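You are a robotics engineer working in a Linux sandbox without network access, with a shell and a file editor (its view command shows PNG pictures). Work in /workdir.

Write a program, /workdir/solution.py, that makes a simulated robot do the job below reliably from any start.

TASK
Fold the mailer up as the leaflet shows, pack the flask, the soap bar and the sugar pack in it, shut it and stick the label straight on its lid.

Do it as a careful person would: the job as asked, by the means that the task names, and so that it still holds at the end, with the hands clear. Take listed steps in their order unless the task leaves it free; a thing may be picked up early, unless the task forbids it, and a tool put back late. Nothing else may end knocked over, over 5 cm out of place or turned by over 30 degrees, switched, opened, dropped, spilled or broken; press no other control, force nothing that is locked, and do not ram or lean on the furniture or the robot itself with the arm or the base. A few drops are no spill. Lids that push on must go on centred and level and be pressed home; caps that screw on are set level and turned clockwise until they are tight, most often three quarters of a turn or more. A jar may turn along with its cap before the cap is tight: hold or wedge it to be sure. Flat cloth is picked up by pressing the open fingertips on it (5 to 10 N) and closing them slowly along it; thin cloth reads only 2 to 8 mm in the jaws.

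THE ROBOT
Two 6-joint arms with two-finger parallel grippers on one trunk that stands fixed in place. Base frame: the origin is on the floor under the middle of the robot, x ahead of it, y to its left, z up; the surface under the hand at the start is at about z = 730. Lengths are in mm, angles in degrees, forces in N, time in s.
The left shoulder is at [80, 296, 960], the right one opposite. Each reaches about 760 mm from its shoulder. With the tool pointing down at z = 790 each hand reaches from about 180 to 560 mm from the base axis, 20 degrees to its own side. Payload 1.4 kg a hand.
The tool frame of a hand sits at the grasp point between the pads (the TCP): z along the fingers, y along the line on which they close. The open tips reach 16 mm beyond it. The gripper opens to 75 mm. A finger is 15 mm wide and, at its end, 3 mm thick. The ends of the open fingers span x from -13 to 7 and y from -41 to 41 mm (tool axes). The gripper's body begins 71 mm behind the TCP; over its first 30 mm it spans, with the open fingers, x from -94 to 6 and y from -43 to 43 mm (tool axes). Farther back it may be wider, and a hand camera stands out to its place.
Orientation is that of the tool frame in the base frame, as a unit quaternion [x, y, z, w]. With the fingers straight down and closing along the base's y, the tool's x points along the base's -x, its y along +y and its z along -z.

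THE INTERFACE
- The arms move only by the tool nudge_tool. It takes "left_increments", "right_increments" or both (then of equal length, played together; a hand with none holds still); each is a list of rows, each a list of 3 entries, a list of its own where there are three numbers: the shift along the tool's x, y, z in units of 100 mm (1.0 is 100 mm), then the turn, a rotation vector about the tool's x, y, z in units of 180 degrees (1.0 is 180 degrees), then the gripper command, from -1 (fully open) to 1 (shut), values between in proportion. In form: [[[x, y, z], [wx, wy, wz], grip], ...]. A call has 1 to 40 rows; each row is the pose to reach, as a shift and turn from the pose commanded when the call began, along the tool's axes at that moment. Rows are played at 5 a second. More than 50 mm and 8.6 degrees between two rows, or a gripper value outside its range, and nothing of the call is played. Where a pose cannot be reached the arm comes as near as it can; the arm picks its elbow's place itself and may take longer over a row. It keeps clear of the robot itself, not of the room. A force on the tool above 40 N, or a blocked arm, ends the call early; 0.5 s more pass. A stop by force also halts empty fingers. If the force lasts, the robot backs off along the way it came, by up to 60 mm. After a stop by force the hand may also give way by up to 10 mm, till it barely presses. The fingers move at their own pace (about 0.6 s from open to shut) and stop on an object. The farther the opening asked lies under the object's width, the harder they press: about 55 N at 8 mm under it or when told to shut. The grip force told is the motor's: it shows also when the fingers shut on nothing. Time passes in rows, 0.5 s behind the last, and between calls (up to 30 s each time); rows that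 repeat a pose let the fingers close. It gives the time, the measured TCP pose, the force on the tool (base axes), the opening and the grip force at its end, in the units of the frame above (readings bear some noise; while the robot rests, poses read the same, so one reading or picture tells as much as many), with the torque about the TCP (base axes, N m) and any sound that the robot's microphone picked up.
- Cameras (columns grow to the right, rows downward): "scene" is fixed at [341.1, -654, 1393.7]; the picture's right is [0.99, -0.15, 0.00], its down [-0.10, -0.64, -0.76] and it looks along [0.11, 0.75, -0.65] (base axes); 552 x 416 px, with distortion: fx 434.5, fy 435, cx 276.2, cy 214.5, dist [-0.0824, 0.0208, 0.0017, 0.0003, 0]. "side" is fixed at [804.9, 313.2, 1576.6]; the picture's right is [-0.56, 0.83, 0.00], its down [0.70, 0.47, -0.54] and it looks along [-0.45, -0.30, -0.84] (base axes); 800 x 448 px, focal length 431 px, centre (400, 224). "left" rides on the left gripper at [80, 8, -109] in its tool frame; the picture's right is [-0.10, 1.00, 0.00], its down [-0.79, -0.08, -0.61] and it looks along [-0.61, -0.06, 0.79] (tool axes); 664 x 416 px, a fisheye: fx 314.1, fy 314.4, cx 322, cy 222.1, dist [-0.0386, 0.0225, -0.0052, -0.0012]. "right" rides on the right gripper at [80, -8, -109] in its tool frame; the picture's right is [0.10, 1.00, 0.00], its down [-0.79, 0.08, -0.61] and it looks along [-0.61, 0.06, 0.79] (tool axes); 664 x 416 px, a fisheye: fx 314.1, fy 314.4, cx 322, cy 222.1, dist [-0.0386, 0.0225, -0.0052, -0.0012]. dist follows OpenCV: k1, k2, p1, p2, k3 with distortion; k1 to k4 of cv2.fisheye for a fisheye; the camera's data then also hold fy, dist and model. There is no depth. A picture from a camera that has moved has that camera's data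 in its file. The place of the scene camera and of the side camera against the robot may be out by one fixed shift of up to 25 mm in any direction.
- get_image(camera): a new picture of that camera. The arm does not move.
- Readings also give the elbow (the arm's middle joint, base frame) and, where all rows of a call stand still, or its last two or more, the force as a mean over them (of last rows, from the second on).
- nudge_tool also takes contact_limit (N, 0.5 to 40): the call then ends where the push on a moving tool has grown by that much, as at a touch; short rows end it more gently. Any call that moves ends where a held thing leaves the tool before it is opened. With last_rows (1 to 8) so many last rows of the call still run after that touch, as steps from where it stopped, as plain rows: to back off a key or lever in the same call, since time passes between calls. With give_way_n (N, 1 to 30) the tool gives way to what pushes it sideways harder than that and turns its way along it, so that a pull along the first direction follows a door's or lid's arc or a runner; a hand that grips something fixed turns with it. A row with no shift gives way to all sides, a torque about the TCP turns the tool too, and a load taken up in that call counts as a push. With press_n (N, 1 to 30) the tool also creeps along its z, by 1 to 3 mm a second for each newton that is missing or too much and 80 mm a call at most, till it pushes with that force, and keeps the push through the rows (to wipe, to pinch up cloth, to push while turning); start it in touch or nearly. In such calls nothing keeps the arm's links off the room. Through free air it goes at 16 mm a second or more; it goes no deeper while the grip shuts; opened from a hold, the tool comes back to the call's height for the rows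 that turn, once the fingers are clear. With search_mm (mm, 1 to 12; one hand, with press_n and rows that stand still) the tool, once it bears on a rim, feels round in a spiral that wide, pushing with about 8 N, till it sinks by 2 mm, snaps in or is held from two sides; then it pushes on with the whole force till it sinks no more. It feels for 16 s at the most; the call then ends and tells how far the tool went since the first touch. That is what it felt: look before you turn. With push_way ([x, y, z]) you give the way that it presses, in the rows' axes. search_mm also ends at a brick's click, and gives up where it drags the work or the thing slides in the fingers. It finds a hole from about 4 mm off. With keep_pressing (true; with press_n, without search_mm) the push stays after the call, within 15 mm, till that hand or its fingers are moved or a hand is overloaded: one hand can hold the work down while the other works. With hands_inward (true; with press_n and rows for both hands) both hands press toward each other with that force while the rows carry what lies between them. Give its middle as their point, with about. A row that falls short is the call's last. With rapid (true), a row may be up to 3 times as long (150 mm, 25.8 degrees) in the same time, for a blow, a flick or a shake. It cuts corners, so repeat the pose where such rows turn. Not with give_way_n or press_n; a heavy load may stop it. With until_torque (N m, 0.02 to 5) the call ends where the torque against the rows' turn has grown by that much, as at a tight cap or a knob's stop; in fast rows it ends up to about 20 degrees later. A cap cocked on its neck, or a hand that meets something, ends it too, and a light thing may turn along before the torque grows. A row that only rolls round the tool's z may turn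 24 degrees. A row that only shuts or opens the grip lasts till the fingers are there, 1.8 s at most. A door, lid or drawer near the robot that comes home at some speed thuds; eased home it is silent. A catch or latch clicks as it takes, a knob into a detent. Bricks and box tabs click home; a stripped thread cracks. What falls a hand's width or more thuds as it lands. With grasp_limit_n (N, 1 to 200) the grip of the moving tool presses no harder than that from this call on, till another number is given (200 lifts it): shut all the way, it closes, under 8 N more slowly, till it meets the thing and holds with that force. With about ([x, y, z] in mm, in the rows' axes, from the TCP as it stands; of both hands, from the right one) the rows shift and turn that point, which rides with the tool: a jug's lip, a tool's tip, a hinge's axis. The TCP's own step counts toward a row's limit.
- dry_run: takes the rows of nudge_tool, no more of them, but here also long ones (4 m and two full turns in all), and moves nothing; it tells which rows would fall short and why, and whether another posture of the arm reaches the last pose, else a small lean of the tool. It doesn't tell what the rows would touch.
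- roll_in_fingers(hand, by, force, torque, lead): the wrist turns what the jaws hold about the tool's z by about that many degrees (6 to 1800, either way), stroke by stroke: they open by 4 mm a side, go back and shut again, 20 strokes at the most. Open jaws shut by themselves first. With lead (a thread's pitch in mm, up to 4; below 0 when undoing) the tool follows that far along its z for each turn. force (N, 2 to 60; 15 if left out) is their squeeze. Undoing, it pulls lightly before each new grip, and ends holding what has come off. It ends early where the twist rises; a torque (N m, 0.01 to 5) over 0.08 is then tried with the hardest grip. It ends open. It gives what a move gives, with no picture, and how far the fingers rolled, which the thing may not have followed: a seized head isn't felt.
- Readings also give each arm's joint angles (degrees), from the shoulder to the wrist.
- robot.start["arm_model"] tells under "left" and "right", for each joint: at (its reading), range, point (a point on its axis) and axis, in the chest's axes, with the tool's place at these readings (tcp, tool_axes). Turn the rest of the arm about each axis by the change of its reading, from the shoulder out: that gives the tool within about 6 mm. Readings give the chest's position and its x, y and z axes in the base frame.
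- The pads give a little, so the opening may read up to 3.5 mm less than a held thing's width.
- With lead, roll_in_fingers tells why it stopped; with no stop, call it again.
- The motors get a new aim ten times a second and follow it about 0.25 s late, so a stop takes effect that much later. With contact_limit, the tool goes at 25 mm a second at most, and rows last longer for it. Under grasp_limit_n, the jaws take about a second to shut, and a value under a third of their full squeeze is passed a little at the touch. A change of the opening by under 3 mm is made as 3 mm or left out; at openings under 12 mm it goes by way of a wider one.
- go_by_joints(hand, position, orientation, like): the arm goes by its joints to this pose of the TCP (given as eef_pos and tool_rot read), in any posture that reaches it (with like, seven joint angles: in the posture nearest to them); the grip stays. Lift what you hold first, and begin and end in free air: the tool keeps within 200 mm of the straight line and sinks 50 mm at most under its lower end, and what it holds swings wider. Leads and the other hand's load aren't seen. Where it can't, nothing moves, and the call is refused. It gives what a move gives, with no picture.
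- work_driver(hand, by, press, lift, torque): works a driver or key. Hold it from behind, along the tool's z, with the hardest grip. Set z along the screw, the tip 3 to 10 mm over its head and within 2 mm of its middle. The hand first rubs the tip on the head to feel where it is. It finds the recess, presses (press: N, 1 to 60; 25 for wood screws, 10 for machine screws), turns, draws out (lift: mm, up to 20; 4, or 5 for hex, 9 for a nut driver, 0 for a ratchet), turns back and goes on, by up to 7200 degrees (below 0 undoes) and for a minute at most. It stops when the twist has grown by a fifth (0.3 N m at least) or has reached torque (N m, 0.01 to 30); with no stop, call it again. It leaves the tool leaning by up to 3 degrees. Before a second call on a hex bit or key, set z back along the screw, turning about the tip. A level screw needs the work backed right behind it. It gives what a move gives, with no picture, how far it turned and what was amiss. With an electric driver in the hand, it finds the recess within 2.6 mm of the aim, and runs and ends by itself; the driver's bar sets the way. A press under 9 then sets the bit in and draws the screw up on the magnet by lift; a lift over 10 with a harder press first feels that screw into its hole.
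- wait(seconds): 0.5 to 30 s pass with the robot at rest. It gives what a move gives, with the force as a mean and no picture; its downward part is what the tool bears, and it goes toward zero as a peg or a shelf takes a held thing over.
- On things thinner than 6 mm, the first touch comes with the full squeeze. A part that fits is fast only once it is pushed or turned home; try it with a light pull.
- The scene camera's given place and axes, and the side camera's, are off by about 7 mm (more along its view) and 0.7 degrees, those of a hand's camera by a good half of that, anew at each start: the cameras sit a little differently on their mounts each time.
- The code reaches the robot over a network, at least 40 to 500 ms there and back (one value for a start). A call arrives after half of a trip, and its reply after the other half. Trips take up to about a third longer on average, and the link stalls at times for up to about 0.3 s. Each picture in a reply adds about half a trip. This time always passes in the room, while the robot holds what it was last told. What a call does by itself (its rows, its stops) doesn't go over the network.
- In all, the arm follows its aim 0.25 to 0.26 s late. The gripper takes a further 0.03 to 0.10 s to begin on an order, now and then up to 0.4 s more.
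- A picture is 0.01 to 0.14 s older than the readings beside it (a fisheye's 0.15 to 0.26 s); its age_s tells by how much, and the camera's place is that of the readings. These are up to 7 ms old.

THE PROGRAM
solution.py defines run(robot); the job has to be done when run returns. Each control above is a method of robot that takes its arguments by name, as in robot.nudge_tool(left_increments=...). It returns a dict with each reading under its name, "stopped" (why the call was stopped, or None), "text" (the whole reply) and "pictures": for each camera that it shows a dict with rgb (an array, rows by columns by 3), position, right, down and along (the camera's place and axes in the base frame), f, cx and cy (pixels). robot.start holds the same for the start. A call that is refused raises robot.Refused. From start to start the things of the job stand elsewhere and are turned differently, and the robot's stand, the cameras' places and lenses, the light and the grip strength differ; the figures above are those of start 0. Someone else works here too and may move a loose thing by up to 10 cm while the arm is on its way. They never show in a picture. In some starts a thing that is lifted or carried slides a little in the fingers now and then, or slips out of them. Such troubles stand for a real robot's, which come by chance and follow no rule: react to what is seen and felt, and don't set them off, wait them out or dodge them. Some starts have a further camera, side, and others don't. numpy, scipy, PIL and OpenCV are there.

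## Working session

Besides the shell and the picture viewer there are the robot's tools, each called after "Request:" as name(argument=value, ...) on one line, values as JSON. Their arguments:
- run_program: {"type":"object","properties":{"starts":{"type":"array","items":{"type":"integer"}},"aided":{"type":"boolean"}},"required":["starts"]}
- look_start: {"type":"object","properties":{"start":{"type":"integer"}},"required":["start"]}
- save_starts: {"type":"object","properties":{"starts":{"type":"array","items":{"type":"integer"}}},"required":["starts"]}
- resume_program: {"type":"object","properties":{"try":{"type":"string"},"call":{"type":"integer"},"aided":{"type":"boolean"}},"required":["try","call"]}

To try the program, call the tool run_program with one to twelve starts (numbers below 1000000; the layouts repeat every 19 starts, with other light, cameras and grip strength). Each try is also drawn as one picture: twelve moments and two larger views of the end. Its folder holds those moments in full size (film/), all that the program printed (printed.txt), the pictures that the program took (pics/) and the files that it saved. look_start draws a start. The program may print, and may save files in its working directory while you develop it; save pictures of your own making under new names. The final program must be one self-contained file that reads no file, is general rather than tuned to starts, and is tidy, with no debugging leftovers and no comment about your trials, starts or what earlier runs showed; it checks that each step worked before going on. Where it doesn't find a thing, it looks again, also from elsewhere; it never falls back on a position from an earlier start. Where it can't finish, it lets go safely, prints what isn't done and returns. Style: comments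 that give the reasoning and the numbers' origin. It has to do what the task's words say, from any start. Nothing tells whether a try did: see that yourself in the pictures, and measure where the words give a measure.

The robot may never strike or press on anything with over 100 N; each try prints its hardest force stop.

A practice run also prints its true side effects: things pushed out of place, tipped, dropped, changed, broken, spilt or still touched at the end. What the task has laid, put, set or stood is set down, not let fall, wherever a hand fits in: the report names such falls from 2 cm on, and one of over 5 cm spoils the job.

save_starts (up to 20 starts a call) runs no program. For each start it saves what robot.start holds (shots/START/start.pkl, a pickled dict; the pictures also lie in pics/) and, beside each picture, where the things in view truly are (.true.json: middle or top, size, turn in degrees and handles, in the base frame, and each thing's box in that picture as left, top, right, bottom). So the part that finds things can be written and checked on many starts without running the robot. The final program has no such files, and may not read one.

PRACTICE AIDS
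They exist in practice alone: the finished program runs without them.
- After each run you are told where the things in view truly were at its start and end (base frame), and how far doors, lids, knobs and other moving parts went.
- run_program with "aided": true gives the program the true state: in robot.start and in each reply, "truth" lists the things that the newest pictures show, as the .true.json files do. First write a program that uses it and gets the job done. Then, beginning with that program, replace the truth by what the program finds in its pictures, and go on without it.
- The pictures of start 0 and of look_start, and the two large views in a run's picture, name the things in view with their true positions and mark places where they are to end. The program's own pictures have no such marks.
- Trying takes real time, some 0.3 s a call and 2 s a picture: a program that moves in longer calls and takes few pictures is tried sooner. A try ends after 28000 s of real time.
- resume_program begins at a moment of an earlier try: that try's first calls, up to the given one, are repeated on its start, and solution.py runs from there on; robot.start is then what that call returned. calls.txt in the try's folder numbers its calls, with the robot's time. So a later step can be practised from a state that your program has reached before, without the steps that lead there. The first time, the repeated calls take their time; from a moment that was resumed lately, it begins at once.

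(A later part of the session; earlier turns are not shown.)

```bash
cd /workdir; cat > /tmp/b2.py <<'E'
import sys,re; sys.path.insert(0,'/workdir/tools')
from fast import *
R=Run(sys.argv[1]); h=sys.argv[2]
for n in map(int,sys.argv[3:]):
    ang,ex,r,nm,kw=R.S[n]; R.ref(n); a=R.b.arms[h]; q=np.array(r[h+'_joint angles'])[a.USED]
    print(n,'read',r[h+'_eef_pos'],'model',a.read_pose(q)[:3,3].round(),'true',a.true_pose(q,0)[:3,3].round(),'q',q,'told',ex[h]['told'].round(1))
    T0=a.read_pose(ex[h]['told'])
    for k,row in enumerate(kw[h+'_increments'][:4]):
        T=T0@twist([*np.array(row[0])*100,*np.array(row[1])*180]); qq=a.inverse(T); B=balls(a,qq,75); room=np.maximum(B[:,0]-PLATFORM[0],B[:,2]-PLATFORM[1])-B[:,3]; i=room.argmin()
        p=a.chain(qq)[1]; up=rod(p[1],p[2],0); d=cdist(B[:-25,:3],up[:,:3]).min(1)-B[:-25,3]; j=d.argmin()
        d0=np.hypot(*(B[:-25,:2]-p[0,:2]).T)-B[:-25,3]
        print('   row',k+1,qq.round(1),'room',room[i].round(),B[i].round(),'upper',d[j].round(),B[j].round(),'p1',p[1].round(),'axis',d0.min().round())
E
python3 /tmp/b2.py 96:63 left 594 614 616 617 | cut -c1-220;  python3 /tmp/b2.py 88:44 left 560 561| cut -c1-220; python3 /tmp/b2.py 96:56 right 633 645 646| cut -c1-220;
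```

```text
594 read [242.8, 384.4, 773.6] model [243. 384. 774.] true [224. 385. 767.] q [ -8.3  -0.4 164.8  -0.2 123.7  72.6] told [ -9.5  -1.4 165.    1.1 121.9  72.4]
   row 1 [ -9.4  -0.1 165.4  -0.2 122.5  71.4] room 1.0 [165. 354. 806.   0.] upper 110.0 [216. 324. 934.  30.] p1 [ 80. 303. 960.] axis 118.0
   row 2 [ -9.3   1.9 165.8  -2.6 121.9  72.4] room 2.0 [166. 352. 800.   0.] upper 111.0 [216. 323. 929.  30.] p1 [ 80. 303. 960.] axis 118.0
   row 3 [ -9.3   4.  166.1  -5.  121.9  72.4] room 2.0 [166. 352. 795.   0.] upper 112.0 [216. 323. 924.  30.] p1 [ 80. 303. 960.] axis 118.0
   row 4 [ -9.3   6.1 166.4  -7.5 121.9  72.5] room 2.0 [166. 351. 790.   0.] upper 114.0 [216. 323. 919.  30.] p1 [ 80. 303. 960.] axis 118.0
614 read [246.7, 355.8, 885.6] model [247. 356. 886.] true [232. 355. 880.] q [-17.1 -23.9 144.9  39.3  85.8 -14. ] told [-19.1  13.  127.6  45.2  94.4 -16.8]
   row 1 [-17.9   7.4 129.4  44.5  91.8 -15.8] room 49.0 [179. 387. 965.  16.] upper 136.0 [200. 386. 971.   6.] p1 [ 79. 306. 960.] axis 158.0
   row 2 [-17.9   3.8 131.2  43.8  91.1 -14.9] room 51.0 [172. 382. 967.  16.] upper 129.0 [193. 381. 974.   6.] p1 [ 79. 306. 960.] axis 150.0
   row 3 [-17.7   0.3 133.1  43.2  90.3 -14.7] room 52.0 [166. 378. 968.  16.] upper 123.0 [186. 377. 977.   6.] p1 [ 79. 306. 960.] axis 142.0
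   row 4 [-17.7  -3.3 134.9  42.5  89.5 -14.5] room 53.0 [160. 375. 969.  16.] upper 116.0 [179. 374. 979.   6.] p1 [ 79. 306. 960.] axis 135.0
616 read [247.7, 353.6, 885.2] model [248. 353. 885.] true [233. 353. 879.] q [-16.6 -23.9 145.   39.   85.9 -12.5] told [-17.  -24.6 145.9  38.4  84.8 -13.7]
   row 1 [-15.8 -22.4 146.2  37.5  87.7  -8.3] room 42.0 [126. 345. 958.  16.] upper 71.0 [143. 346. 972.   6.] p1 [ 79. 305. 960.] axis 89.0
   row 2 [-14.7 -20.3 146.4  36.6  90.6  -2.9] room 39.0 [129. 334. 955.  16.] upper 68.0 [146. 336. 968.   6.] p1 [ 79. 305. 960.] axis 87.0
   row 3 [-13.5 -19.1 146.6  35.7  92.7   2.5] room 36.0 [132. 323. 952.  16.] upper 67.0 [149. 326. 965.   6.] p1 [ 80. 304. 960.] axis 87.0
   row 4 [-12.4 -18.  146.9  34.8  94.7   7.9] room 32.0 [136. 312. 948.  16.] upper 69.0 [153. 316. 961.   6.] p1 [ 80. 304. 960.] axis 89.0
617 read [247.8, 353.7, 885.1] model [248. 354. 886.] true [233. 353. 879.] q [-16.7 -23.9 145.   38.9  85.9 -12.4] told [-16.6 -23.9 146.   38.1  85.7 -11.9]
   row 1 [-15.1 -21.5 146.3  36.9  89.2  -4.7] room 41.0 [128. 338. 957.  16.] upper 69.0 [145. 339. 970.   6.] p1 [ 79. 305. 960.] axis 88.0
   row 2 [-13.5 -19.1 146.6  35.7  92.7   2.5] room 36.0 [132. 323. 952.  16.] upper 67.0 [149. 326. 965.   6.] p1 [ 80. 304. 960.] axis 87.0
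   row 3 [-12.4 -18.  146.9  34.8  94.7   7.9] room 32.0 [136. 312. 948.  16.] upper 69.0 [153. 316. 961.   6.] p1 [ 80. 304. 960.] axis 89.0
   row 4 [-11.3 -16.9 147.1  33.9  96.8  13.3] room 28.0 [141. 301. 944.  16.] upper 72.0 [158. 307. 957.   6.] p1 [ 80. 304. 960.] axis 92.0
560 read [229.4, 380.6, 795.4] model [229. 381. 795.] true [210. 382. 789.] q [ -9.5 -10.2 163.   14.2 121.8  73.8] told [ -9.  -17.  161.1  19.3 122.8  74.6]
   row 1 [ -9.2  -8.4 163.6  11.  122.8  73.8] room -2.0 [162. 351. 826.   0.] upper 105.0 [214. 323. 955.  30.] p1 [ 80. 303. 960.] axis 114.0
561 read [234.5, 381.5, 796.2] model [235. 381. 796.] true [215. 383. 790.] q [ -9.4 -10.2 163.   12.9 121.8  73.8] told [ -9.2  -9.5 163.3  12.2 122.8  73.9]
   row 1 [ -9.2  -6.7 164.2   8.8 122.8  73.2] room -3.0 [161. 352. 822.   0.] upper 106.0 [214. 323. 950.  30.] p1 [ 80. 303. 960.] axis 113.0
   row 2 [ -9.2  -5.  164.7   6.6 122.1  73.2] room -3.0 [161. 350. 817.   0.] upper 106.0 [214. 323. 945.  30.] p1 [ 80. 303. 960.] axis 113.0
   row 3 [ -9.2  -3.2 165.2   4.3 122.1  73.3] room -3.0 [161. 350. 812.   0.] upper 106.0 [213. 323. 940.  30.] p1 [ 80. 303. 960.] axis 113.0
   row 4 [ -9.1  -1.3 165.6   2.  122.1  73.3] room -3.0 [161. 350. 807.   0.] upper 107.0 [213. 323. 935.  30.] p1 [ 80. 303. 960.] axis 112.0
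633 read [308.6, -30.2, 825.3] model [308. -30. 825.] true [301. -30. 826.] q [ 30.9  19.9 152.4 -43.9  65.1  58.3] told [-15.4   7.7  96.4  75.5  89.4 -16.9]
   row 1 [-13.8   9.1  99.2  71.5  88.7 -13.8] room 151.0 [ 315. -308. 1016.    0.] upper 164.0 [ 255. -380. 1083.    6.] p1 [  80. -305.  960.] axis 205.0
   row 2 [-12.1  10.4 102.   67.4  88.  -10.6] room 140.0 [ 240. -369. 1056.   16.] upper 165.0 [ 261. -369. 1064.    6.] p1 [  80. -304.  960.] axis 206.0
   row 3 [ -9.5   7.6 105.   61.6  86.5  -6.4] room 130.0 [ 243. -350. 1046.   16.] upper 169.0 [ 263. -351. 1055.    6.] p1 [  80. -303.  960.] axis 203.0
   row 4 [ -7.    7.3 107.9  55.7  85.1  -2.3] room 112.0 [ 249. -332. 1028.   16.] upper 174.0 [ 269. -333. 1039.    6.] p1 [  80. -302.  960.] axis 205.0
645 read [307.9, -31.4, 800.1] model [308. -31. 800.] true [300. -31. 801.] q [ 30.3  28.  152.2 -51.2  63.9  58.3] told [ 26.2  -6.1 153.3 -19.   60.9  54.3]
   row 1 [ 26.2  -8.8 151.6 -14.5  60.9  54.3] room 39.0 [ 170. -120.  955.   16.] upper 186.0 [ 186. -132.  964.    6.] p1 [  78. -291.  960.] axis 201.0
   row 2 [ 26.4 -11.5 149.8 -10.   61.5  55.1] room 53.0 [ 169. -118.  969.   16.] upper 188.0 [ 185. -130.  978.    6.] p1 [  78. -291.  960.] axis 201.0
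   row 3 [ 26.3 -14.2 148.   -5.5  61.4  54.9] room 67.0 [ 168. -120.  983.   16.] upper 188.0 [ 184. -132.  992.    6.] p1 [  78. -291.  960.] axis 199.0
   row 4 [ 27.3  -7.8 150.9 -11.8  62.7  56.7] room 40.0 [ 167. -115.  956.   16.] upper 188.0 [ 267. -195. 1015.   30.] p1 [  78. -291.  960.] axis 202.0
646 read [309.0, -30.8, 801.2] model [309. -31. 801.] true [301. -31. 802.] q [ 30.3  28.  152.2 -51.7  63.9  58.3] told [ 31.   28.8 152.9 -52.9  64.8  59.4]
   row 1 [ 31.7  35.3 153.3 -60.2  65.2  59.9] room -10.0 [170. -91. 824.  16.] upper 204.0 [ 274. -169.  881.   30.] p1 [  77. -289.  960.] axis 221.0
   row 2 [ 31.7  35.3 153.3 -60.2  65.2  59.9] room -10.0 [170. -91. 824.  16.] upper 204.0 [ 274. -169.  881.   30.] p1 [  77. -289.  960.] axis 221.0
   row 3 [ 31.7  35.3 153.3 -60.2  65.2  59.9] room -10.0 [170. -91. 824.  16.] upper 204.0 [ 274. -169.  881.   30.] p1 [  77. -289.  960.] axis 221.0
```

```bash
cd /workdir; cat > /tmp/b3.py <<'E'
import sys,re; sys.path.insert(0,'/workdir/tools')
from fast import *
def f(run):
    R=Run(run); best=[]; plat=[]
    NH=2*len(ROUGH_FINGER)+len(PALM)
    for n in sorted(R.S):
        ang,ex,r,nm,kw=R.S[n]; h=R.hand(n)
        if not h or not ex: continue
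        a=R.b.arms[h]; a.load=np.zeros((0,3)); q=np.array(r[h+'_joint angles'])[a.USED]
        if q[2]<115: continue
        set_state(R.b,ex)
        B,Tr=placed(a,q,a.width); T,p,ax=a.chain(q)
        own=np.vstack([rod(p[1]-45*ax[1],p[1]+45*ax[1],0),rod(p[1],p[2],0)])
        eye=apply(T,a.lens[:3,3]+[8,0,-11]); d=np.linalg.norm(own[:,:3]-eye,axis=1); 
        best.append((d.min()-16,n,h[0],int(d.argmin()),q.round().astype(int).tolist()))
        room=np.maximum(Tr[:,0],Tr[:,2]-736)-Tr[:,3]; i=room.argmin(); plat.append((room[i],n,h[0],Tr[i].round().astype(int).tolist(),np.round(r[h+'_force']).astype(int).tolist()))
    best.sort(); plat.sort()
    return run+' '+' '.join(f'{b[0]:.0f}{b[1:]}' for b in best[:2])+'\n      '+' '.join(f'{b[0]:.0f}{b[1:]}' for b in plat[:2])
for n in sys.argv[1:]: each(f,n)
E
python3 /tmp/b3.py 88 96 2>&1| cut -c1-220
```

```text
88:3 110(422, 'r', 8, [-14, 4, 129, 38, 54, -2]) 114(424, 'r', 10, [-8, 8, 135, 24, 56, 5])
      163(460, 'r', [179, -122, 889, 16], [-1, 0, -4]) 169(516, 'r', [185, -317, 813, 16], [1, -2, 3])
88:8 100(451, 'l', 1, [0, 1, 134, 33, 58, 9]) 108(502, 'r', 11, [3, -1, 137, 23, 57, 11])
      159(438, 'l', [159, 144, 823, 0], [1, 0, 2]) 164(436, 'l', [164, 140, 870, 0], [5, -2, -1])
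88:19 129(15, 'l', 0, [5, 8, 131, 25, 52, 16]) 132(358, 'l', 17, [-4, 9, 124, 38, 55, 5])
      170(448, 'r', [186, -105, 884, 16], [2, 0, -4]) 182(385, 'r', [182, -179, 823, 0], [2, -1, 3])
88:20 93(368, 'r', 12, [-3, -3, 137, 28, 58, 13]) 104(359, 'r', 12, [4, 2, 138, 23, 70, 16])
      174(466, 'l', [190, 63, 874, 16], [-2, 6, 0]) 175(370, 'r', [191, -242, 923, 16], [0, -2, 3])
88:23 121(30, 'r', 10, [-2, 6, 132, 27, 50, 2]) 129(421, 'r', 12, [29, -4, 143, 15, 103, 29])
      158(421, 'r', [174, -182, 905, 16], [0, 0, -4]) 170(426, 'r', [186, -181, 866, 16], [-4, -1, 1])
88:30 66(978, 'r', 0, [29, -22, 157, 27, 110, -43]) 83(974, 'r', 0, [25, -16, 158, 20, 108, -47])
      155(438, 'r', [155, -116, 885, 0], [0, 2, -3]) 155(369, 'r', [155, -94, 881, 0], [4, 2, -1])
88:32 90(380, 'l', 2, [0, -1, 135, 34, 55, 6]) 94(810, 'r', 0, [22, -22, 156, 30, 103, -56])
      158(365, 'l', [158, 143, 879, 0], [5, -1, -1]) 159(367, 'l', [159, 146, 833, 0], [0, -2, 2])
88:37 128(1252, 'l', 8, [-4, -11, 152, 0, 84, -6]) 129(1039, 'l', 8, [-4, -11, 152, 0, 83, -6])
      150(772, 'r', [188, -294, 921, 38], [2, -3, 2]) 151(768, 'r', [167, -203, 829, 16], [1, -2, 4])
88:44 107(556, 'l', 12, [-18, 13, 128, 45, 94, -15]) 135(30, 'r', 10, [1, 10, 130, 25, 56, 6])
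      151(560, 'l', [151, 354, 834, 0], [0, 1, 2]) 155(561, 'l', [155, 354, 833, 0], [-1, 1, 2])
88:48 108(303, 'l', 7, [-10, 6, 131, 36, 74, -4]) 113(305, 'l', 6, [-8, 10, 134, 29, 75, -2])
      161(299, 'l', [161, 257, 824, 0], [0, -1, 3]) 165(636, 'r', [206, -48, 943, 42], [0, 0, 4])
88:52 51(556, 'l', 5, [47, -37, 151, 27, 102, 13]) 92(359, 'r', 12, [0, -3, 138, 28, 60, 19])
      165(346, 'r', [165, -118, 824, 0], [2, -1, 4]) 169(344, 'r', [169, -115, 873, 0], [4, 3, -2])
88:55 89(351, 'l', 3, [-13, 4, 131, 43, 58, 4]) 94(353, 'l', 1, [-7, 9, 136, 30, 59, 10])
      166(338, 'l', [166, 157, 833, 0], [1, -1, 3]) 169(336, 'l', [169, 154, 881, 0], [5, -2, -1])
96:21 99(852, 'r', 0, [30, 0, 158, -12, 132, -44]) 100(846, 'r', 0, [30, -6, 155, -4, 131, -44])
      172(667, 'l', [188, 162, 888, 16], [4, 0, -3]) 173(638, 'l', [189, 164, 885, 16], [1, 0, 4])
96:22 133(467, 'l', 0, [8, 5, 129, 28, 59, 19]) 135(498, 'r', 5, [-8, 12, 126, 36, 66, -9])
      171(714, 'l', [187, 490, 842, 16], [1, -1, 3]) 174(715, 'l', [190, 492, 822, 16], [1, -1, 2])
96:24 112(71, 'l', 4, [15, -1, 129, 38, 96, 11]) 121(411, 'r', 17, [-14, 10, 122, 46, 53, -8])
      170(461, 'r', [186, -143, 901, 16], [-3, -5, 0]) 173(553, 'l', [189, 103, 887, 16], [4, -3, -2])
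96:27 110(905, 'r', 0, [36, 9, 145, 4, 136, -27]) 112(899, 'r', 0, [35, 4, 143, 9, 136, -29])
      171(472, 'l', [171, 62, 868, 0], [0, 1, 3]) 171(521, 'r', [171, -54, 906, 0], [4, 2, 0])
96:28 121(541, 'l', 6, [-2, -3, 148, 6, 93, 4]) 123(590, 'l', 6, [-2, -3, 148, 5, 92, 4])
      160(366, 'r', [160, -22, 873, 0], [3, 4, -2]) 163(368, 'r', [163, -22, 854, 0], [-1, 1, 2])
96:34 50(787, 'r', 18, [-44, 13, 139, 52, 57, 8]) 54(784, 'r', 12, [-40, 19, 140, 43, 56, 13])
      148(415, 'l', [148, 128, 881, 0], [0, -2, 3]) 156(413, 'l', [156, 140, 891, 0], [4, 1, -1])
96:45 109(371, 'l', 0, [3, 5, 130, 37, 57, 19]) 112(724, 'r', 0, [8, -25, 160, 20, 101, -62])
      163(358, 'l', [163, 96, 833, 0], [-1, -2, 3]) 164(356, 'l', [164, 92, 882, 0], [6, -3, 0])
96:49 66(997, 'r', 0, [29, -22, 158, 26, 110, -43]) 83(993, 'r', 0, [24, -16, 157, 21, 109, -48])
      171(467, 'r', [171, -109, 853, 0], [2, -1, 2]) 171(997, 'r', [171, -266, 873, 0], [1, -1, -5])
96:51 95(798, 'r', 0, [22, -23, 157, 30, 103, -57]) 104(418, 'l', 17, [-2, 7, 126, 45, 54, 1])
      147(405, 'l', [147, 146, 834, 0], [0, 1, 2]) 150(403, 'l', [150, 142, 878, 0], [5, -1, -1])
96:56 122(626, 'l', 8, [-3, -8, 151, 3, 85, -6]) 128(669, 'l', 8, [-3, -7, 150, 2, 85, -5])
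      154(634, 'r', [170, -90, 870, 16], [1, -1, 4]) 154(635, 'r', [170, -90, 870, 16], [1, -1, 4])
96:63 40(640, 'l', 11, [-17, -24, 145, 39, 86, -12]) 40(641, 'l', 11, [-17, -24, 145, 39, 86, -12])
      148(592, 'l', [148, 356, 831, 0], [1, -2, 2]) 150(598, 'l', [150, 311, 875, 0], [0, 2, -4])
96:74 110(371, 'r', 12, [2, -2, 136, 24, 59, 26]) 123(373, 'r', 12, [8, 4, 141, 12, 62, 32])
      170(604, 'r', [187, -78, 948, 42], [1, -1, 4]) 171(489, 'r', [187, -244, 812, 16], [0, 0, 5])
```

```bash
cd /workdir; cat src/fold.py
```

```text
# ---------------------------------------------------------------- folding

SIDES = {'left': -1, 'right': 1}        # the sign of the mailer's X
# A side's angles (outer wall, top strip, inner wall, front ear, back ear) when it is rolled, and when it has sprung open again.
ROLLED = (89.6, 80.4, 98.9, 89.5, 89.5)
SPRUNG = (52, 48, 66, 99, 92)
HINGE = (0, 59, 62)                     # of the lid, on the finished box


def side_angles(side, angles):
    return dict(zip([f'{side} {part}' for part in ('outer', 'top', 'inner', 'front ear', 'back ear')], angles))


def sprung(peak):
    """The angle at which a crease comes to rest after it has been folded this far (measured on this card)."""
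    return max(0.62 * (peak - 14), 0)


class Folder(Bot):
    """The steps that fold the blank."""

    def at(self, p, R, point=TIP):
        """The hand's pose with this point of the tool at p; p and R are in the mailer's frame."""
        return self.tracker.M @ pose(p, R) @ pose(-np.asarray(point, float))

    def dwell(self):
        """A crease takes its full set in about ten seconds."""
        self.read(self.robot.wait(seconds=12))

    def against(self, name, angles, spot, R):
        """The pose in which the shut fingers just touch a panel's outer face, their tips at this spot of it."""
        P = panel_poses(self.tracker.M, {**self.tracker.angles, **angles})[name]
        T = pose(apply(P, [*spot, 0]), self.tracker.M[:3, :3] @ R) @ pose(-TIP)
        points = apply(inv(P) @ T, both(FINGER, 0))
        return pose(-points[inside(PANELS[name].outline, points), 2].max() * P[:3, 2]) @ T

    # ------------------------------------------------------------ one hand folds a panel that lies on the table

    def prise_pose(self, name, along, way, pitch, behind, tilt, opening, height=2):
        """The inner fingertip on the parent panel, `behind` the crease, with the hand tilted about it."""
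        panel = PANELS[name]
        R = upright(np.degrees(np.arctan2(*way * panel.axis[1::-1])), pitch, way * tilt)
        tip = [5 if pitch else 0, -np.sign(R[:, 1] @ panel.out) * opening / 2, 16]
        return self.at(panel.at * [1, 1, 0] - behind * panel.out + along * panel.axis + height * UP, R, tip), tip

    def prise_plan(self, name, peak, tilt, tighter=0):
        """Where the inner finger stands, and the steps of one pass: tilt, jaw opening there, and how much less is asked."""
        panel, rest = PANELS[name], max(self.tracker.angles[name], 0)
        length = ((panel.outline - panel.at[:2]) @ panel.out[:2]).max()
        # The jaws open 75 mm; 5 mm are left beside the edge. The panel stops where its edge meets the inner pad.
        behind = max(min(70 - length * cos(rest), length * cos(180 - peak + tilt) / cos(tilt) + 3), 7)
        peak = min(peak, 180 + tilt - np.degrees(np.arccos(behind * cos(tilt) / length)))
        shut = (CARD + behind * sin(peak)) / sin(180 - peak + tilt)
        edge, high = behind + length * cos(rest), length * sin(rest)
        # Under about 36 degrees to the jaws' line the edge sticks to the pad and is lifted by the tilt alone;
        # beyond that it slides up the pad as the jaws close.
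        if rest > 36:
            # The tilt comes before the closing: near the crease the outer tip would need so much force that the inner one slid.
            wide = behind * cos(tilt) + np.sqrt(max((0.7 * length) ** 2 - (behind * sin(tilt)) ** 2, 0))
            steps = [(0, min(edge, behind + 14), 0), (tilt, wide, 0), (tilt, shut, 0)]
        else:
            rise = min(high + behind * sin(tilt), length)
            slant = np.degrees(np.arcsin(rise / length))
            # The squeeze makes the inner finger slide. It must not get past the crease, or the whole blank is lifted.
            squeeze = 18 if rest > 12 else behind - 1 + tighter
            steps = [(0 if rest > 8 else -3, edge, min(squeeze, 18)), (tilt, behind * cos(tilt) + length * cos(slant) - 2, min(squeeze, 14))]
            if slant > 38 and peak > tilt + slant:
                steps.append((tilt, shut, 0))
            else:
                peak = tilt + slant
        return behind, steps, peak

    # Tilt and pitch of the hand, and the best rating that they get: with less of either it takes more passes.
    PRISES = {(45, 30): 1, (38, 30): 0.45, (38, 15): 0.35, (30, 30): 0.3, (30, 15): 0.2, (30, 0): 0.1}

    def prise_options(self, name):
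        middle = (PANELS[name].outline @ PANELS[name].axis[:2]).mean()
        alongs = {'front': (55, -55, 85, -85, 28, -28), 'left inner': (0, 8, -8), 'right inner': (0, 8, -8)}
        return [(hand, along, way, pitch, tilt) for tilt, pitch in self.PRISES
                for hand in (HANDS[::-1] if 'right' in name else HANDS)
                for along in alongs.get(name, [np.sign(middle) * 86]) for way in (1, -1)]

    def rate_prise(self, name, peak, card, hand, along, way, pitch, tilt):
        worth = self.PRISES[tilt, pitch]
        if worth <= self.to_beat:
            return worth
        behind, steps, _ = self.prise_plan(name, peak, tilt)
        keys = []
        for angle, width, height in ((0, 75, 2), (*steps[-1][:2], 2), (0, 75, 80)):
            T, tip = self.prise_pose(name, along, way, pitch, behind, angle, width, height)
            keys.append((T, width, tip if height == 2 else None))
        return min(worth, self.rate(hand, keys, cards=[card] * 3))

    def prise(self, name, peak, tighter=0, outwards=0):
        """One pass: press the parent panel with one fingertip and bring the panel up with the other finger."""
        card = self.card({name: 0})
        hand, along, way, pitch, tilt = self.choose(
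            self.prise_options(name), lambda *option: self.rate_prise(name, peak, card, *option), f'the {name} panel')
        behind, steps, peak = self.prise_plan(name, peak, tilt, tighter)
        press = PRESS * (1.4 if name == 'front' and self.tracker.angles[name] < 12 else 1)      # a long crease, not yet broken

        def place(*state):
            return self.prise_pose(name, along, way, pitch, behind - outwards, *state)

        self.park(other(hand))
        self.approach(hand, lambda: place(0, 75, 80)[0], 75)
        T, tip = place(steps[0][0], 75)
        self.creep(hand, T, 36 * UP)
        self.go(hand, T, push=press, point=tip)
        for k, (angle, width, squeeze) in enumerate(steps):
            T, tip = place(angle, width)
            self.go(hand, T, opening=[width - squeeze], push=press, point=tip, grasp_limit_n=14,
                    speed=10 if squeeze and k else 5, hold=1 if k else 5)
        self.dwell()
        T, tip = place(tilt / 2, 75)
        self.go(hand, place(tilt, max(width, 50))[0], T, opening=[max(width, 50), 75], push=PRESS / 2, point=tip, speed=8, hold=0)
        self.go(hand, place(10, 75, 10)[0], place(0, 75, 80)[0])
        self.look(hand, moved=8, changed={name: sprung(peak)})

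    def fold_flat(self, name, least, peak):
        """Fold a panel, pass by pass, till it stays at the least angle or more. After a pass in vain
        the jaws close further or less far, and the fingers stand further out or in (mm)."""
        variants = [(0, 0), (3, 2), (-2, 0), (5, -3), (1, 4), (12, 0)]
        for _ in range(12):
            before = self.tracker.angles[name]
            if before >= least:
                return
            self.prise(name, peak, *variants[0])
            if self.tracker.angles[name] < max(before + 3, 5):
                variants.append(variants.pop(0))
            elif self.tracker.angles[name] > 12:
                variants.sort(key=any)
        raise Failure(f'the {name} panel does not stay up')

    # ------------------------------------------------------------ pinching a panel that stands

    def pinch_pose(self, name, spot, heading, flip, angles=None):
        """The pads on this spot of a panel, with the fingers pointing along this heading in the flat blank.
        Flip (1 or -1) picks the side of the camera."""
        P = panel_poses(self.tracker.M, {**self.tracker.angles, **(angles or {})})[name]
        y, z = np.array([0, 0, flip]), np.array([cos(heading), sin(heading), 0])
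        return P @ pose([*spot, CARD / 2], np.array([np.cross(y, z), y, z]).T) @ pose([0, 0, -8])

    def pinch(self, hand, place, opening=40, force=55, back=65, aside=0, push=None):
        """Close the jaws on card at the pose that place() gives once the hand has had a look.
        For card that leans, they come in this far aside, along the mailer's X."""
        self.approach(hand, lambda: place() @ pose([0, 0, -back]), opening)
        T = place()
        self.creep(hand, pose(aside * self.tracker.M[:3, 0]) @ T, -50 * T[:3, 2])
        if push is not None:
            self.go(hand, T, push=push / 3)
        self.go(hand, T, opening=[0], grasp_limit_n=force, speed=10, hold=4, push=push)
        self.check_hold(hand)

    def check_hold(self, hand):
        self.check(self.arms[hand].width > 1, f'the {hand} hand has no hold on the card')

    def let_go(self, hand, opening=35, back=65, up=0):
        T = self.here(hand)
        if self.arms[hand].push.any():
            self.go(hand, T)
        self.go(hand, T, opening=[opening], speed=10)
        self.go(hand, pose(up * UP) @ T @ pose([0, 0, -back]))

    def hold_front(self, holders, places, move=np.eye(4), card_then=None, pitches=(34, 26, 18)):
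        """Hold the front wall, and by it the mailer, with one of these hands, so far towards its own end.
        The hold has to fit after the given move as well. Returns the hand."""
        def place(hand, X, pitch):
            s = SIDES[hand]
            return self.pinch_pose('front', (s * X, -104), 90 + s * pitch, -s, {'front': max(self.tracker.angles['front'], 83)})

        def rating(*option):
            T = place(*option)
            return self.rate(option[0], [(T, 40), (T @ pose([0, 0, -65]), 40), (move @ T, 20)], cards=[card, card, card_then])

        card = self.card()
        option = self.choose([(hand, X, pitch) for pitch in pitches for hand in holders for X in places], rating, 'the front wall')
        self.park(other(option[0]))
        self.pinch(option[0], lambda: place(*option))
        return option[0]

    def set_front(self):
        """Turn the front wall in a pinch till its ears meet the side panels. It then stays at 82 degrees or more;
        at less, its ears would later hold the top strips up."""
        def swing(angle):
            A, B = [panel_poses(self.tracker.M, {'front': front})['front'] for front in (max(self.tracker.angles['front'], 83), angle)]
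            return B @ inv(A)

        hand = self.hold_front(HANDS, (-25, 5, -55, 35), swing(145), self.card({'front': 145}))
        path = [swing(angle) @ self.here(hand) for angle in (85, 100, 115, 130, 145)]
        self.go(hand, *path, speed=8, push=-4 * UP)
        self.dwell()
        self.check_hold(hand)
        self.go(hand, *path[-2::-1], speed=8)
        self.let_go(hand)
        self.look(hand, moved=8, changed={'front': 84}, spread=2)

    def hold_ear(self, move):
        """Hold the blank by a back ear that stands, in a way that fits after the move as well. Returns the hand."""
        card = self.card()

        def place(hand, side, slant, flip):
            s = SIDES[side]
            return self.pinch_pose(side + ' back ear', (s * 136, 86), 90 + s * (90 + slant), flip * s)

        def rating(*option):
            T = place(*option)
            return self.rate(option[0], [(A @ T @ pose([0, 0, -back]), 40) for A in (np.eye(4), move) for back in (0, 65)],
                             cards=[card, card, None, None])

        options = [(hand, side, slant, flip) for flip in (1, -1) for slant in (0, -25, 25) for side in HANDS
                   for hand in (side, other(side)) if self.tracker.angles[side + ' back ear'] > 70]
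        if not options:
            raise Failure('the flat blank offers no hold')
        option = self.choose(options, rating, 'a back ear')
        self.park(other(option[0]))
        self.pinch(option[0], lambda: place(*option))
        return option[0]

    def fold_front_ear(self, side):
        """The shut fingers sweep the ear round. The wall is held, or it would tip inwards and jam the ear on the floor."""
        name, s = side + ' front ear', SIDES[side]

        def path(bearing, pitch, lean):
            R = rot('x', -lean) @ upright(-90 + s * bearing, pitch)
            return [self.against(name, {name: angle}, (s * 136, -98), R) for angle in (-25, 0, 25, 50, 75, 100, 125, 155, 185)]

        def rating(*option):
            poses = path(*option)
            return self.rate(side, [(T, 0) for T in poses[::2] + [pose(45 * UP) @ poses[0]]], self.posture(other(side)))

        option = self.choose([(bearing, pitch, lean) for lean in (0, 10) for pitch in (30, 15) for bearing in (90, 60, 120, 30)],
                             rating, f'the {name}')
        self.approach(side, lambda: pose(45 * UP) @ path(*option)[0], 0)
        poses = path(*option)
        self.go(side, poses[0], hold=0)
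        self.go(side, *poses[1:], speed=8, hold=15)
        self.go(side, *poses[-2:1:-1], pose(50 * UP) @ poses[2], speed=12)
        self.look(side, moved=3, changed={name: sprung(173)}, spread=3)

    def swing_side(self, side, opening, start, *stops):
        """Pinch a side's inner wall and lead the side through these stops: the pads' distance from the flat blank's middle,
        and the angles of outer wall, top strip and inner wall. Start gives the first one from the angles at rest.
        Tells whether the hand has got to all of them; the card can stand up like a strut and hold it off."""
        s = SIDES[side]

        def place(pitch, X, *angles):
            return self.pinch_pose(side + ' inner', (s * X, 0), 90 + s * (90 - pitch), s, side_angles(side, angles))

        def first():
            return start(*[self.tracker.angles[name] for name in side_angles(side, range(3))])

        def rating(pitch):
            T = place(pitch, *first())
            keys = [(T @ pose([0, 0, -80]), opening), (T, opening)] + [(place(pitch, *stop), 3) for stop in stops]
            return self.rate(side, keys, self.posture(other(side)))

        pitch, = self.choose([(10,), (18,), (25,), (0,), (34,)], rating, f'the {side} side')
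        self.pinch(side, lambda: place(pitch, *first()), opening, 200, 80)
        if self.arms[side].width > 10:      # the wall stands across the jaws; from further back, a finger lays it flat
            T = self.here(side)
            self.go(side, *[T @ pose([0, 0, -back]) for back in (8, 8, 0, 0)], opening=[40, 12, 8, 0], speed=8, hold=4)
        self.check(self.arms[side].width < 10, f'the jaws do not close on the {side} side')
        last, missed = first(), 0
        for stop in stops:
            try:
                self.go(side, *[place(pitch, *row) for row in np.linspace(last, stop, 6)[1:]], speed=8, hold=8,
                        push=-8 * UP if stop[1] < 10 else None)
            except Stopped:                 # the pads are pressed on the table here, which the robot may take for a collision
< truncated lines 272-355 >
... (101, 44)), ((61, 64), (102, 34)), ((66, 37), (106, 28)), ((85, 30), (106, 29)), ((99.9, 35), (100, 35)))

    def roll_path(self, side, pitch, Y):
        s, keys = SIDES[side], []
        for lead, trail in self.ROLL:
            across = np.subtract(trail, lead)
            lean = 90 - np.degrees(np.arctan2(across[0], -across[1]))
            X, Z = lead + across / 2
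            keys.append((self.at([s * X, Y, Z], upright(-90, pitch, -s * lean)), float(np.linalg.norm(across))))
        return keys

    def roll(self, side):
        def rating(*option):
            keys = self.roll_path(side, *option)
            return self.rate(side, [keys[k] for k in (0, 1, 5, 7, 9)], self.posture(other(side)),
                             [None] * 3 + [self.card({side + ' outer': 90})] * 2)

        option = self.choose([(30, -5), (20, -20), (35, 5)], rating, f'the {side} side', -1)
        self.approach(side, lambda: self.roll_path(side, *option)[0][0] @ pose([0, 0, -25]), 75)
        for T, opening in self.roll_path(side, *option):
            self.go(side, T, opening=[opening], speed=6, grasp_limit_n=200, hold=2 if opening > 5 else 5)
        for lower in (10, 18):
            if self.arms[side].width > 11.5:
                self.go(side, pose(-lower * UP) @ T, pose((12 - lower) * UP) @ T, opening=[26, 0], speed=4, hold=5)
        self.check(7.5 < self.arms[side].width < 13, f'the {side} inner wall has not come down')     # three layers of card
        self.tracker.loosen(2, side_angles(side, ROLLED), 1)

    def press_tabs(self, side, forces, clicks):
        """Push down, harder step by step, till so many tabs have clicked."""
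        T = self.here(side)
        try:
            for force in forces:
                if self.clicks < clicks:
                    self.go(side, T, push=-force * UP, hold=5)
            self.go(side, self.arms[side].true_pose())
        except Stopped:     # the arm can push no harder in this posture
            self.anchor(side)

    def regrip(self, side, T, force):
        """Take a rolled side anew at T. The jaws open first, since a hard grip often stays when less is asked."""
        self.go(side, self.here(side), T, opening=[15, 15], speed=5)
        self.go(side, T, opening=0, grasp_limit_n=force, hold=7)

    def seat(self, side, T, clicks):
        """Hold a rolled side so loosely that the pads slide, at a push as great as their grip, and drag its tabs down."""
        for grip in (12, 8):
            if self.clicks < clicks:
                self.regrip(side, T, grip)
                self.press_tabs(side, grip + np.array([-2, 3, 7, 11]), clicks)

    def press_home(self, side, X, clicks):
        """Press on a rolled side's ridge with the shut fingers, so far from the box's middle."""
        def place(lean, bearing, Z=66):
            return self.at([SIDES[side] * X, -4, Z], rot('x', lean) @ upright(bearing))

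        def rating(*option):
            return self.rate(side, [(place(*option), 0, TIP), (place(*option, 110), 0)], self.posture(other(side)), [self.card()] * 2)

        option = self.choose([(lean, bearing + turn) for turn in (0, 30, -30) for lean in (8, 15, -8, -15) for bearing in (0, 180)],
                             rating, f'the {side} ridge')
        self.approach(side, lambda: place(*option, 110), 0)
        self.creep(side, place(*option), 36 * UP)
        self.press_tabs(side, (8, 12, 16, 20, 25), clicks)
        self.go(side, place(*option, 110))

    def close_side(self, side, clicks):
        """Roll a side while the other hand holds the box, till so many tabs have clicked. An ear whose wall leans out by over
        6 degrees holds the top strip up; a holder that has the other side's ears then draws both walls upright."""
        def stays():
            self.look(side, moved=4, changed=side_angles(side, ROLLED), spread=1, otherwise=side_angles(side, SPRUNG))
            return self.tracker.angles[side + ' outer'] > 75

        holder = other(side)
        for _ in range(6):
            try:
                self.go(holder, self.here(holder), push=-10 * UP)
                self.roll(side)
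                T = self.here(side)
                self.seat(side, T, clicks)
                if self.clicks < clicks and self.tracker.angles[holder + ' outer'] < 75:
                    self.regrip(side, T, 30)        # clamps the ears meanwhile
                    for Y in (-16, 20):
                        self.draw_down(holder, Y)
                    self.seat(side, T, clicks)
            except Failure as trouble:
                print(f'Trouble with rolling the {side} side: {trouble}')
                self.anchor(side)
            self.let_go(side, 30, 40, 45)
            for X in (97, 93, 101):
                if self.clicks < clicks and stays():
                    self.press_home(side, X, clicks)
            if self.clicks >= clicks:
                self.tracker.fix({**side_angles(side, ROLLED), 'front': 89, 'back': 89})
                return self.park(side)
        raise Failure(f'the tabs of the {side} side do not click home')

    # ------------------------------------------------------------ the lid

    def lid_pose(self, spot, heading, flip, ahead=0):
        """As pinch_pose on the lid, but with the tips at the spot and the jaws' middle this far ahead of the card."""
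        return self.pinch_pose('lid', spot, heading, flip) @ pose([0, flip * ahead, -8])

    def hold_lid(self, hand):
        """Pinch across a flat wing's crease, below the reach of the tuck flap."""
        s = SIDES[hand]

        def place(height, slope, flip):
            return self.lid_pose((s * 74, height), 90 + s * (90 + slope), flip)

        def rating(*option):
            return self.rate(hand, [(place(*option) @ pose([0, 0, -85]), 40), (place(*option), 40)], cards=[self.card()] * 2)

        option = self.choose([(160, 25, s), (168, 25, -s), (160, 15, s), (168, 40, -s)], rating, 'the lid')
        self.park(other(hand))
        self.pinch(hand, lambda: place(*option), back=85)

    # The front fingertip's way over a flap: how far beyond the crease and ahead of the lid it is (mm),
    # and its push in these two directions (N). The creases take about 0.3 and 0.1 N m.
    TUCK = ((70, 30, 0, 0), (38, 30, 0, 0), (25, 36, 0, 0), (10, 39, -2, 0), (0, 40, -4.5, 0), (-5, 40, -5.5, 0))
    WING = ((72, -18, 0, 0), (40, -18, 0, 0), (35, 20, -1.3, 2.2), (20, 35, -2.2, 1.3), (0, 40, -2.5, 0), (-20, 35, -2.2, -1.3), (-38, 35, 0, 0))

    def fold_flap(self, hand, name, grips, way, peak=None):
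        """One finger pushes a flap over and the jaws slide astride the fold; closing, they bring it to the peak angle.
        A grip is the place along the crease, and the fingers' heading and flip."""
        panel, width, depth = PANELS[name], 44, 38

        def place(along, heading, flip, beyond, ahead, opening=width):
            slope = abs(np.tan(np.radians(heading))) if 'wing' in name else 0      # a wing is too narrow to be crossed aslant
            spot = panel.at + beyond * panel.out + (along + slope * beyond) * np.abs(panel.axis)
            return self.lid_pose(spot[:2], heading, flip, ahead - opening / 2)

        def rating(*grip):
            return self.rate(hand, [(place(*grip, *way[k][:2]), width) for k in (0, 1, -1)], self.posture(other(hand)),
                             [self.card()] * 2 + [self.card({name: 140})])

        grip = self.choose(grips, rating, f'the {name}')
        self.approach(hand, lambda: place(*grip, *way[0][:2]), width)
        lid = panel_poses(self.tracker.M, self.tracker.angles)['lid'][:3, :3]
        for beyond, ahead, outwards, forwards in way[1:]:
            self.go(hand, place(*grip, beyond, ahead), speed=6, push=lid @ (outwards * panel.out + forwards * UP))
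        if peak:
            shut = CARD + depth * np.tan(np.radians(180 - peak))
            self.go(hand, place(*grip, -depth, shut - CARD / 2, shut), opening=[shut], speed=5, grasp_limit_n=200, hold=4)
        self.dwell()
        if peak:
            self.go(hand, place(*grip, -30, 65, 75), place(*grip, 25, 65, 75), opening=[75, 75], speed=8)
        else:
            self.go(hand, place(*grip, 20, 38), place(*grip, 60, 34), speed=8)

    def turn_tuck(self, hand):
        """A push from behind would move the soft arms sooner than this long crease, so the flap is first turned in a pinch."""
        s = SIDES[hand]

        def place(pitch, angle):
            return self.pinch_pose('tuck', (s * 50, 275), -90 - s * pitch, s, {'tuck': angle})

        def rating(pitch):
            return self.rate(hand, [(place(pitch, 0) @ pose([0, 0, -65]), 40), (place(pitch, 80), 3)], self.posture(other(hand)))

        pitch, = self.choose([(55,), (45,), (35,)], rating, 'the tuck flap')
        self.pinch(hand, lambda: place(pitch, self.tracker.angles['tuck']))
        self.go(hand, *[place(pitch, angle) for angle in np.linspace(self.tracker.angles['tuck'], 80, 5)[1:]], speed=8)
        self.dwell()
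        self.go(hand, place(pitch, 62), place(pitch, 46), speed=8)
        self.let_go(hand)
        self.look(hand, moved=4, changed={'tuck': 46})

    def fold_tuck(self, hand):
        s = SIDES[hand]
        self.fold_flap(hand, 'tuck', [(s * 50, -90 - s * pitch, s) for pitch in (40, 50, 60)], self.TUCK)
        self.look(hand, moved=4, changed={'tuck': 64, 'lid': 0}, spread=4)

    def fold_wing(self, side):
        s = SIDES[side]
        self.fold_flap(side, side + ' wing', [(Y, 90 + s * (90 + slope), flip * s) for Y, slope, flip in
                                              ((170, 10, 1), (175, 20, 1), (180, 18, -1))], self.WING, 160)
        self.look(side, moved=4, changed={side + ' wing': 96, 'lid': 0}, spread=2, otherwise={side + ' wing': 12})

    # The angles of lid and tuck flap, the hand's lean towards the front, its opening, and its push to the back and upwards (N).
    NIP = ((7, 68, 0, 54, -0.4, -1), (8, 84, -3, 54, 0, -2.6), (8, 98, -6, 54, 0.7, -4.3), (8, 110, -9, 54, 1.7, -5.4),
           (9, 112, -9, 38, 1.6, -5.4))
    SHUT = ((19, 112, -9, 38, 0.8, -5), (32, 112, 2, 38, 1, -3.6), (45, 112, 14, 38, 1.1, -2.8), (58, 112, 26, 38, 1.2, -2.4),
            (67, 112, 34, 38, 1.2, -2.2))
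    # A lid that has been down once rests at 53 degrees and no longer bears against the jaws; the push then has to aim at its hinge.
    SHUT_ANEW = ((58, 76, 14, 66, 1.4, -0.7), (56, 88, 16, 66, 3, -1), (52, 100, 18, 66, 4.4, -1.4), (50, 112, 18, 60, 5.4, -1.8),
                 (50, 112, 18, 40, 5.4, -1.8), (58, 112, 26, 40, 5.2, -1.4), (67, 112, 34, 40, 5, -1))

    def back_up(self, hand):
        """Set the shut fingers against the back wall, just under the hinge."""
        def place(lean, pitch, Y=72, Z=48):
            return self.at((SIDES[hand] * 18, Y, Z), rot('x', lean) @ upright(-90 + SIDES[hand] * 90, pitch))

        def rating(*option):
            return self.rate(hand, [(place(*option, 90, 110), 0), (place(*option), 0)], cards=[self.card()] * 2)

        option = self.choose([(lean, pitch) for lean in (-25, -15, -5) for pitch in (50, 40, 60)], rating, 'the back wall')
        self.park(other(hand))
        self.approach(hand, lambda: place(*option, 90, 110), 0)
        self.go(hand, place(*option, 85))
        self.go(hand, place(*option, 65), speed=6, push=-1.5 * self.tracker.M[:3, 1])

    def shut(self, hand, steps):
        """Only the tuck flap's spring keeps the lid shut, so it is folded no further than it must be to pass the front wall.
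        One fingertip pushes it down, the jaws nip the fold, and so they lead it into the box."""
        s = SIDES[hand]

        def jaws(pitch, lean, opening):
            """The hand's axes, and its front and back fingertip."""
            R = rot('x', lean) @ upright(-90 + s * 90, pitch)
            return R, *[[5, way * np.sign(R[1, 1]) * opening / 2, 16] for way in (-1, 1)]

        def spot(name, beyond, lid, tuck=0):
            return apply(panel_poses(np.eye(4), {'back': 90, 'lid': lid, 'tuck': tuck})[name], [0, PANELS['tuck'].at[1] + beyond, 0])

        def place(pitch, lid, tuck, lean, opening):
            R, front, _ = jaws(pitch, lean, opening)
            return self.at(spot('tuck', 36, lid, tuck), R, front)

        def first(pitch):
            return place(pitch, self.tracker.angles['lid'], self.tracker.angles['tuck'], 0, 54)

        def rating(pitch):
            return self.rate(hand, [(pose(30 * UP) @ first(pitch), 54)] + [(place(pitch, *step[:4]), 40) for step in steps[::3]],
                             self.posture(other(hand)))

        def felt(tip):
            """The lid's angle, if this fingertip rests on it."""
            _, Y, Z = apply(inv(self.tracker.M) @ self.arms[hand].true_pose(), tip) - HINGE
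            return np.degrees(np.arctan2(-Y, Z))

        pitch, = self.choose([(20,), (30,), (40,), (50,)], rating, 'the lid')
        self.approach(hand, lambda: pose(30 * UP) @ first(pitch), 54)
        self.creep(hand, first(pitch), 30 * UP)
        ahead = 0       # degrees; a stiff crease holds the soft arm back, so the aim runs on by what the lid lacks
        for lid, tuck, lean, opening, *push in steps:
            _, front, back = jaws(pitch, lean, opening)
            self.go(hand, place(pitch, lid + ahead, tuck, lean, opening), opening=[opening], speed=6,
                    push=self.tracker.M[:3, :3] @ [0, *push], point=front, grasp_limit_n=200)
            if lid > 40 >= opening:
                ahead = np.clip(ahead + lid - felt(back), 0, 20)
        # The back fingertip takes over and presses the lid home, but not one that has slipped from the jaws: that would tip the box.
        for lid, lean, force in ((70 + ahead, 30, 2.5), (73 + ahead, -10, 3), (90, -10, 5), (90, -10, 10)):
            if felt(back) > 55:
                R, _, back = jaws(pitch, lean, 60)
                self.go(hand, self.at(spot('lid', -34, lid), R, back), opening=[60], speed=6, push=-force * UP, point=back)
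                self.park(other(hand))      # once the flap is let go, the box needs no backing
        self.dwell()
        # A wing that has landed on an item holds the lid 15 mm up. That is hard to see from above, but the finger feels it.
        for aside in (3, -3, 3, -3):
            if 68 < felt(back) < 83:
                self.go(hand, self.here(hand), push=-3 * UP, point=back)
                self.go(hand, self.here(hand), push=self.tracker.M[:3, :3] @ [aside, 0, -14], point=back, hold=8)
        reached, T = felt(back), self.arms[hand].true_pose()
        self.go(hand, T, opening=[75])
        self.go(hand, pose((TABLE + 205 - T[2, 3]) * UP) @ T, speed=10)
        lid, tuck = (91, 88) if reached > 83 else (77, 99) if reached > 68 else (max(reached - 38, 0), 66)
        self.look(hand, 'scene', moved=8, changed={'lid': lid, 'tuck': tuck}, spread=1 if reached > 68 else 5, otherwise={'lid': 53, 'tuck': 66})
```

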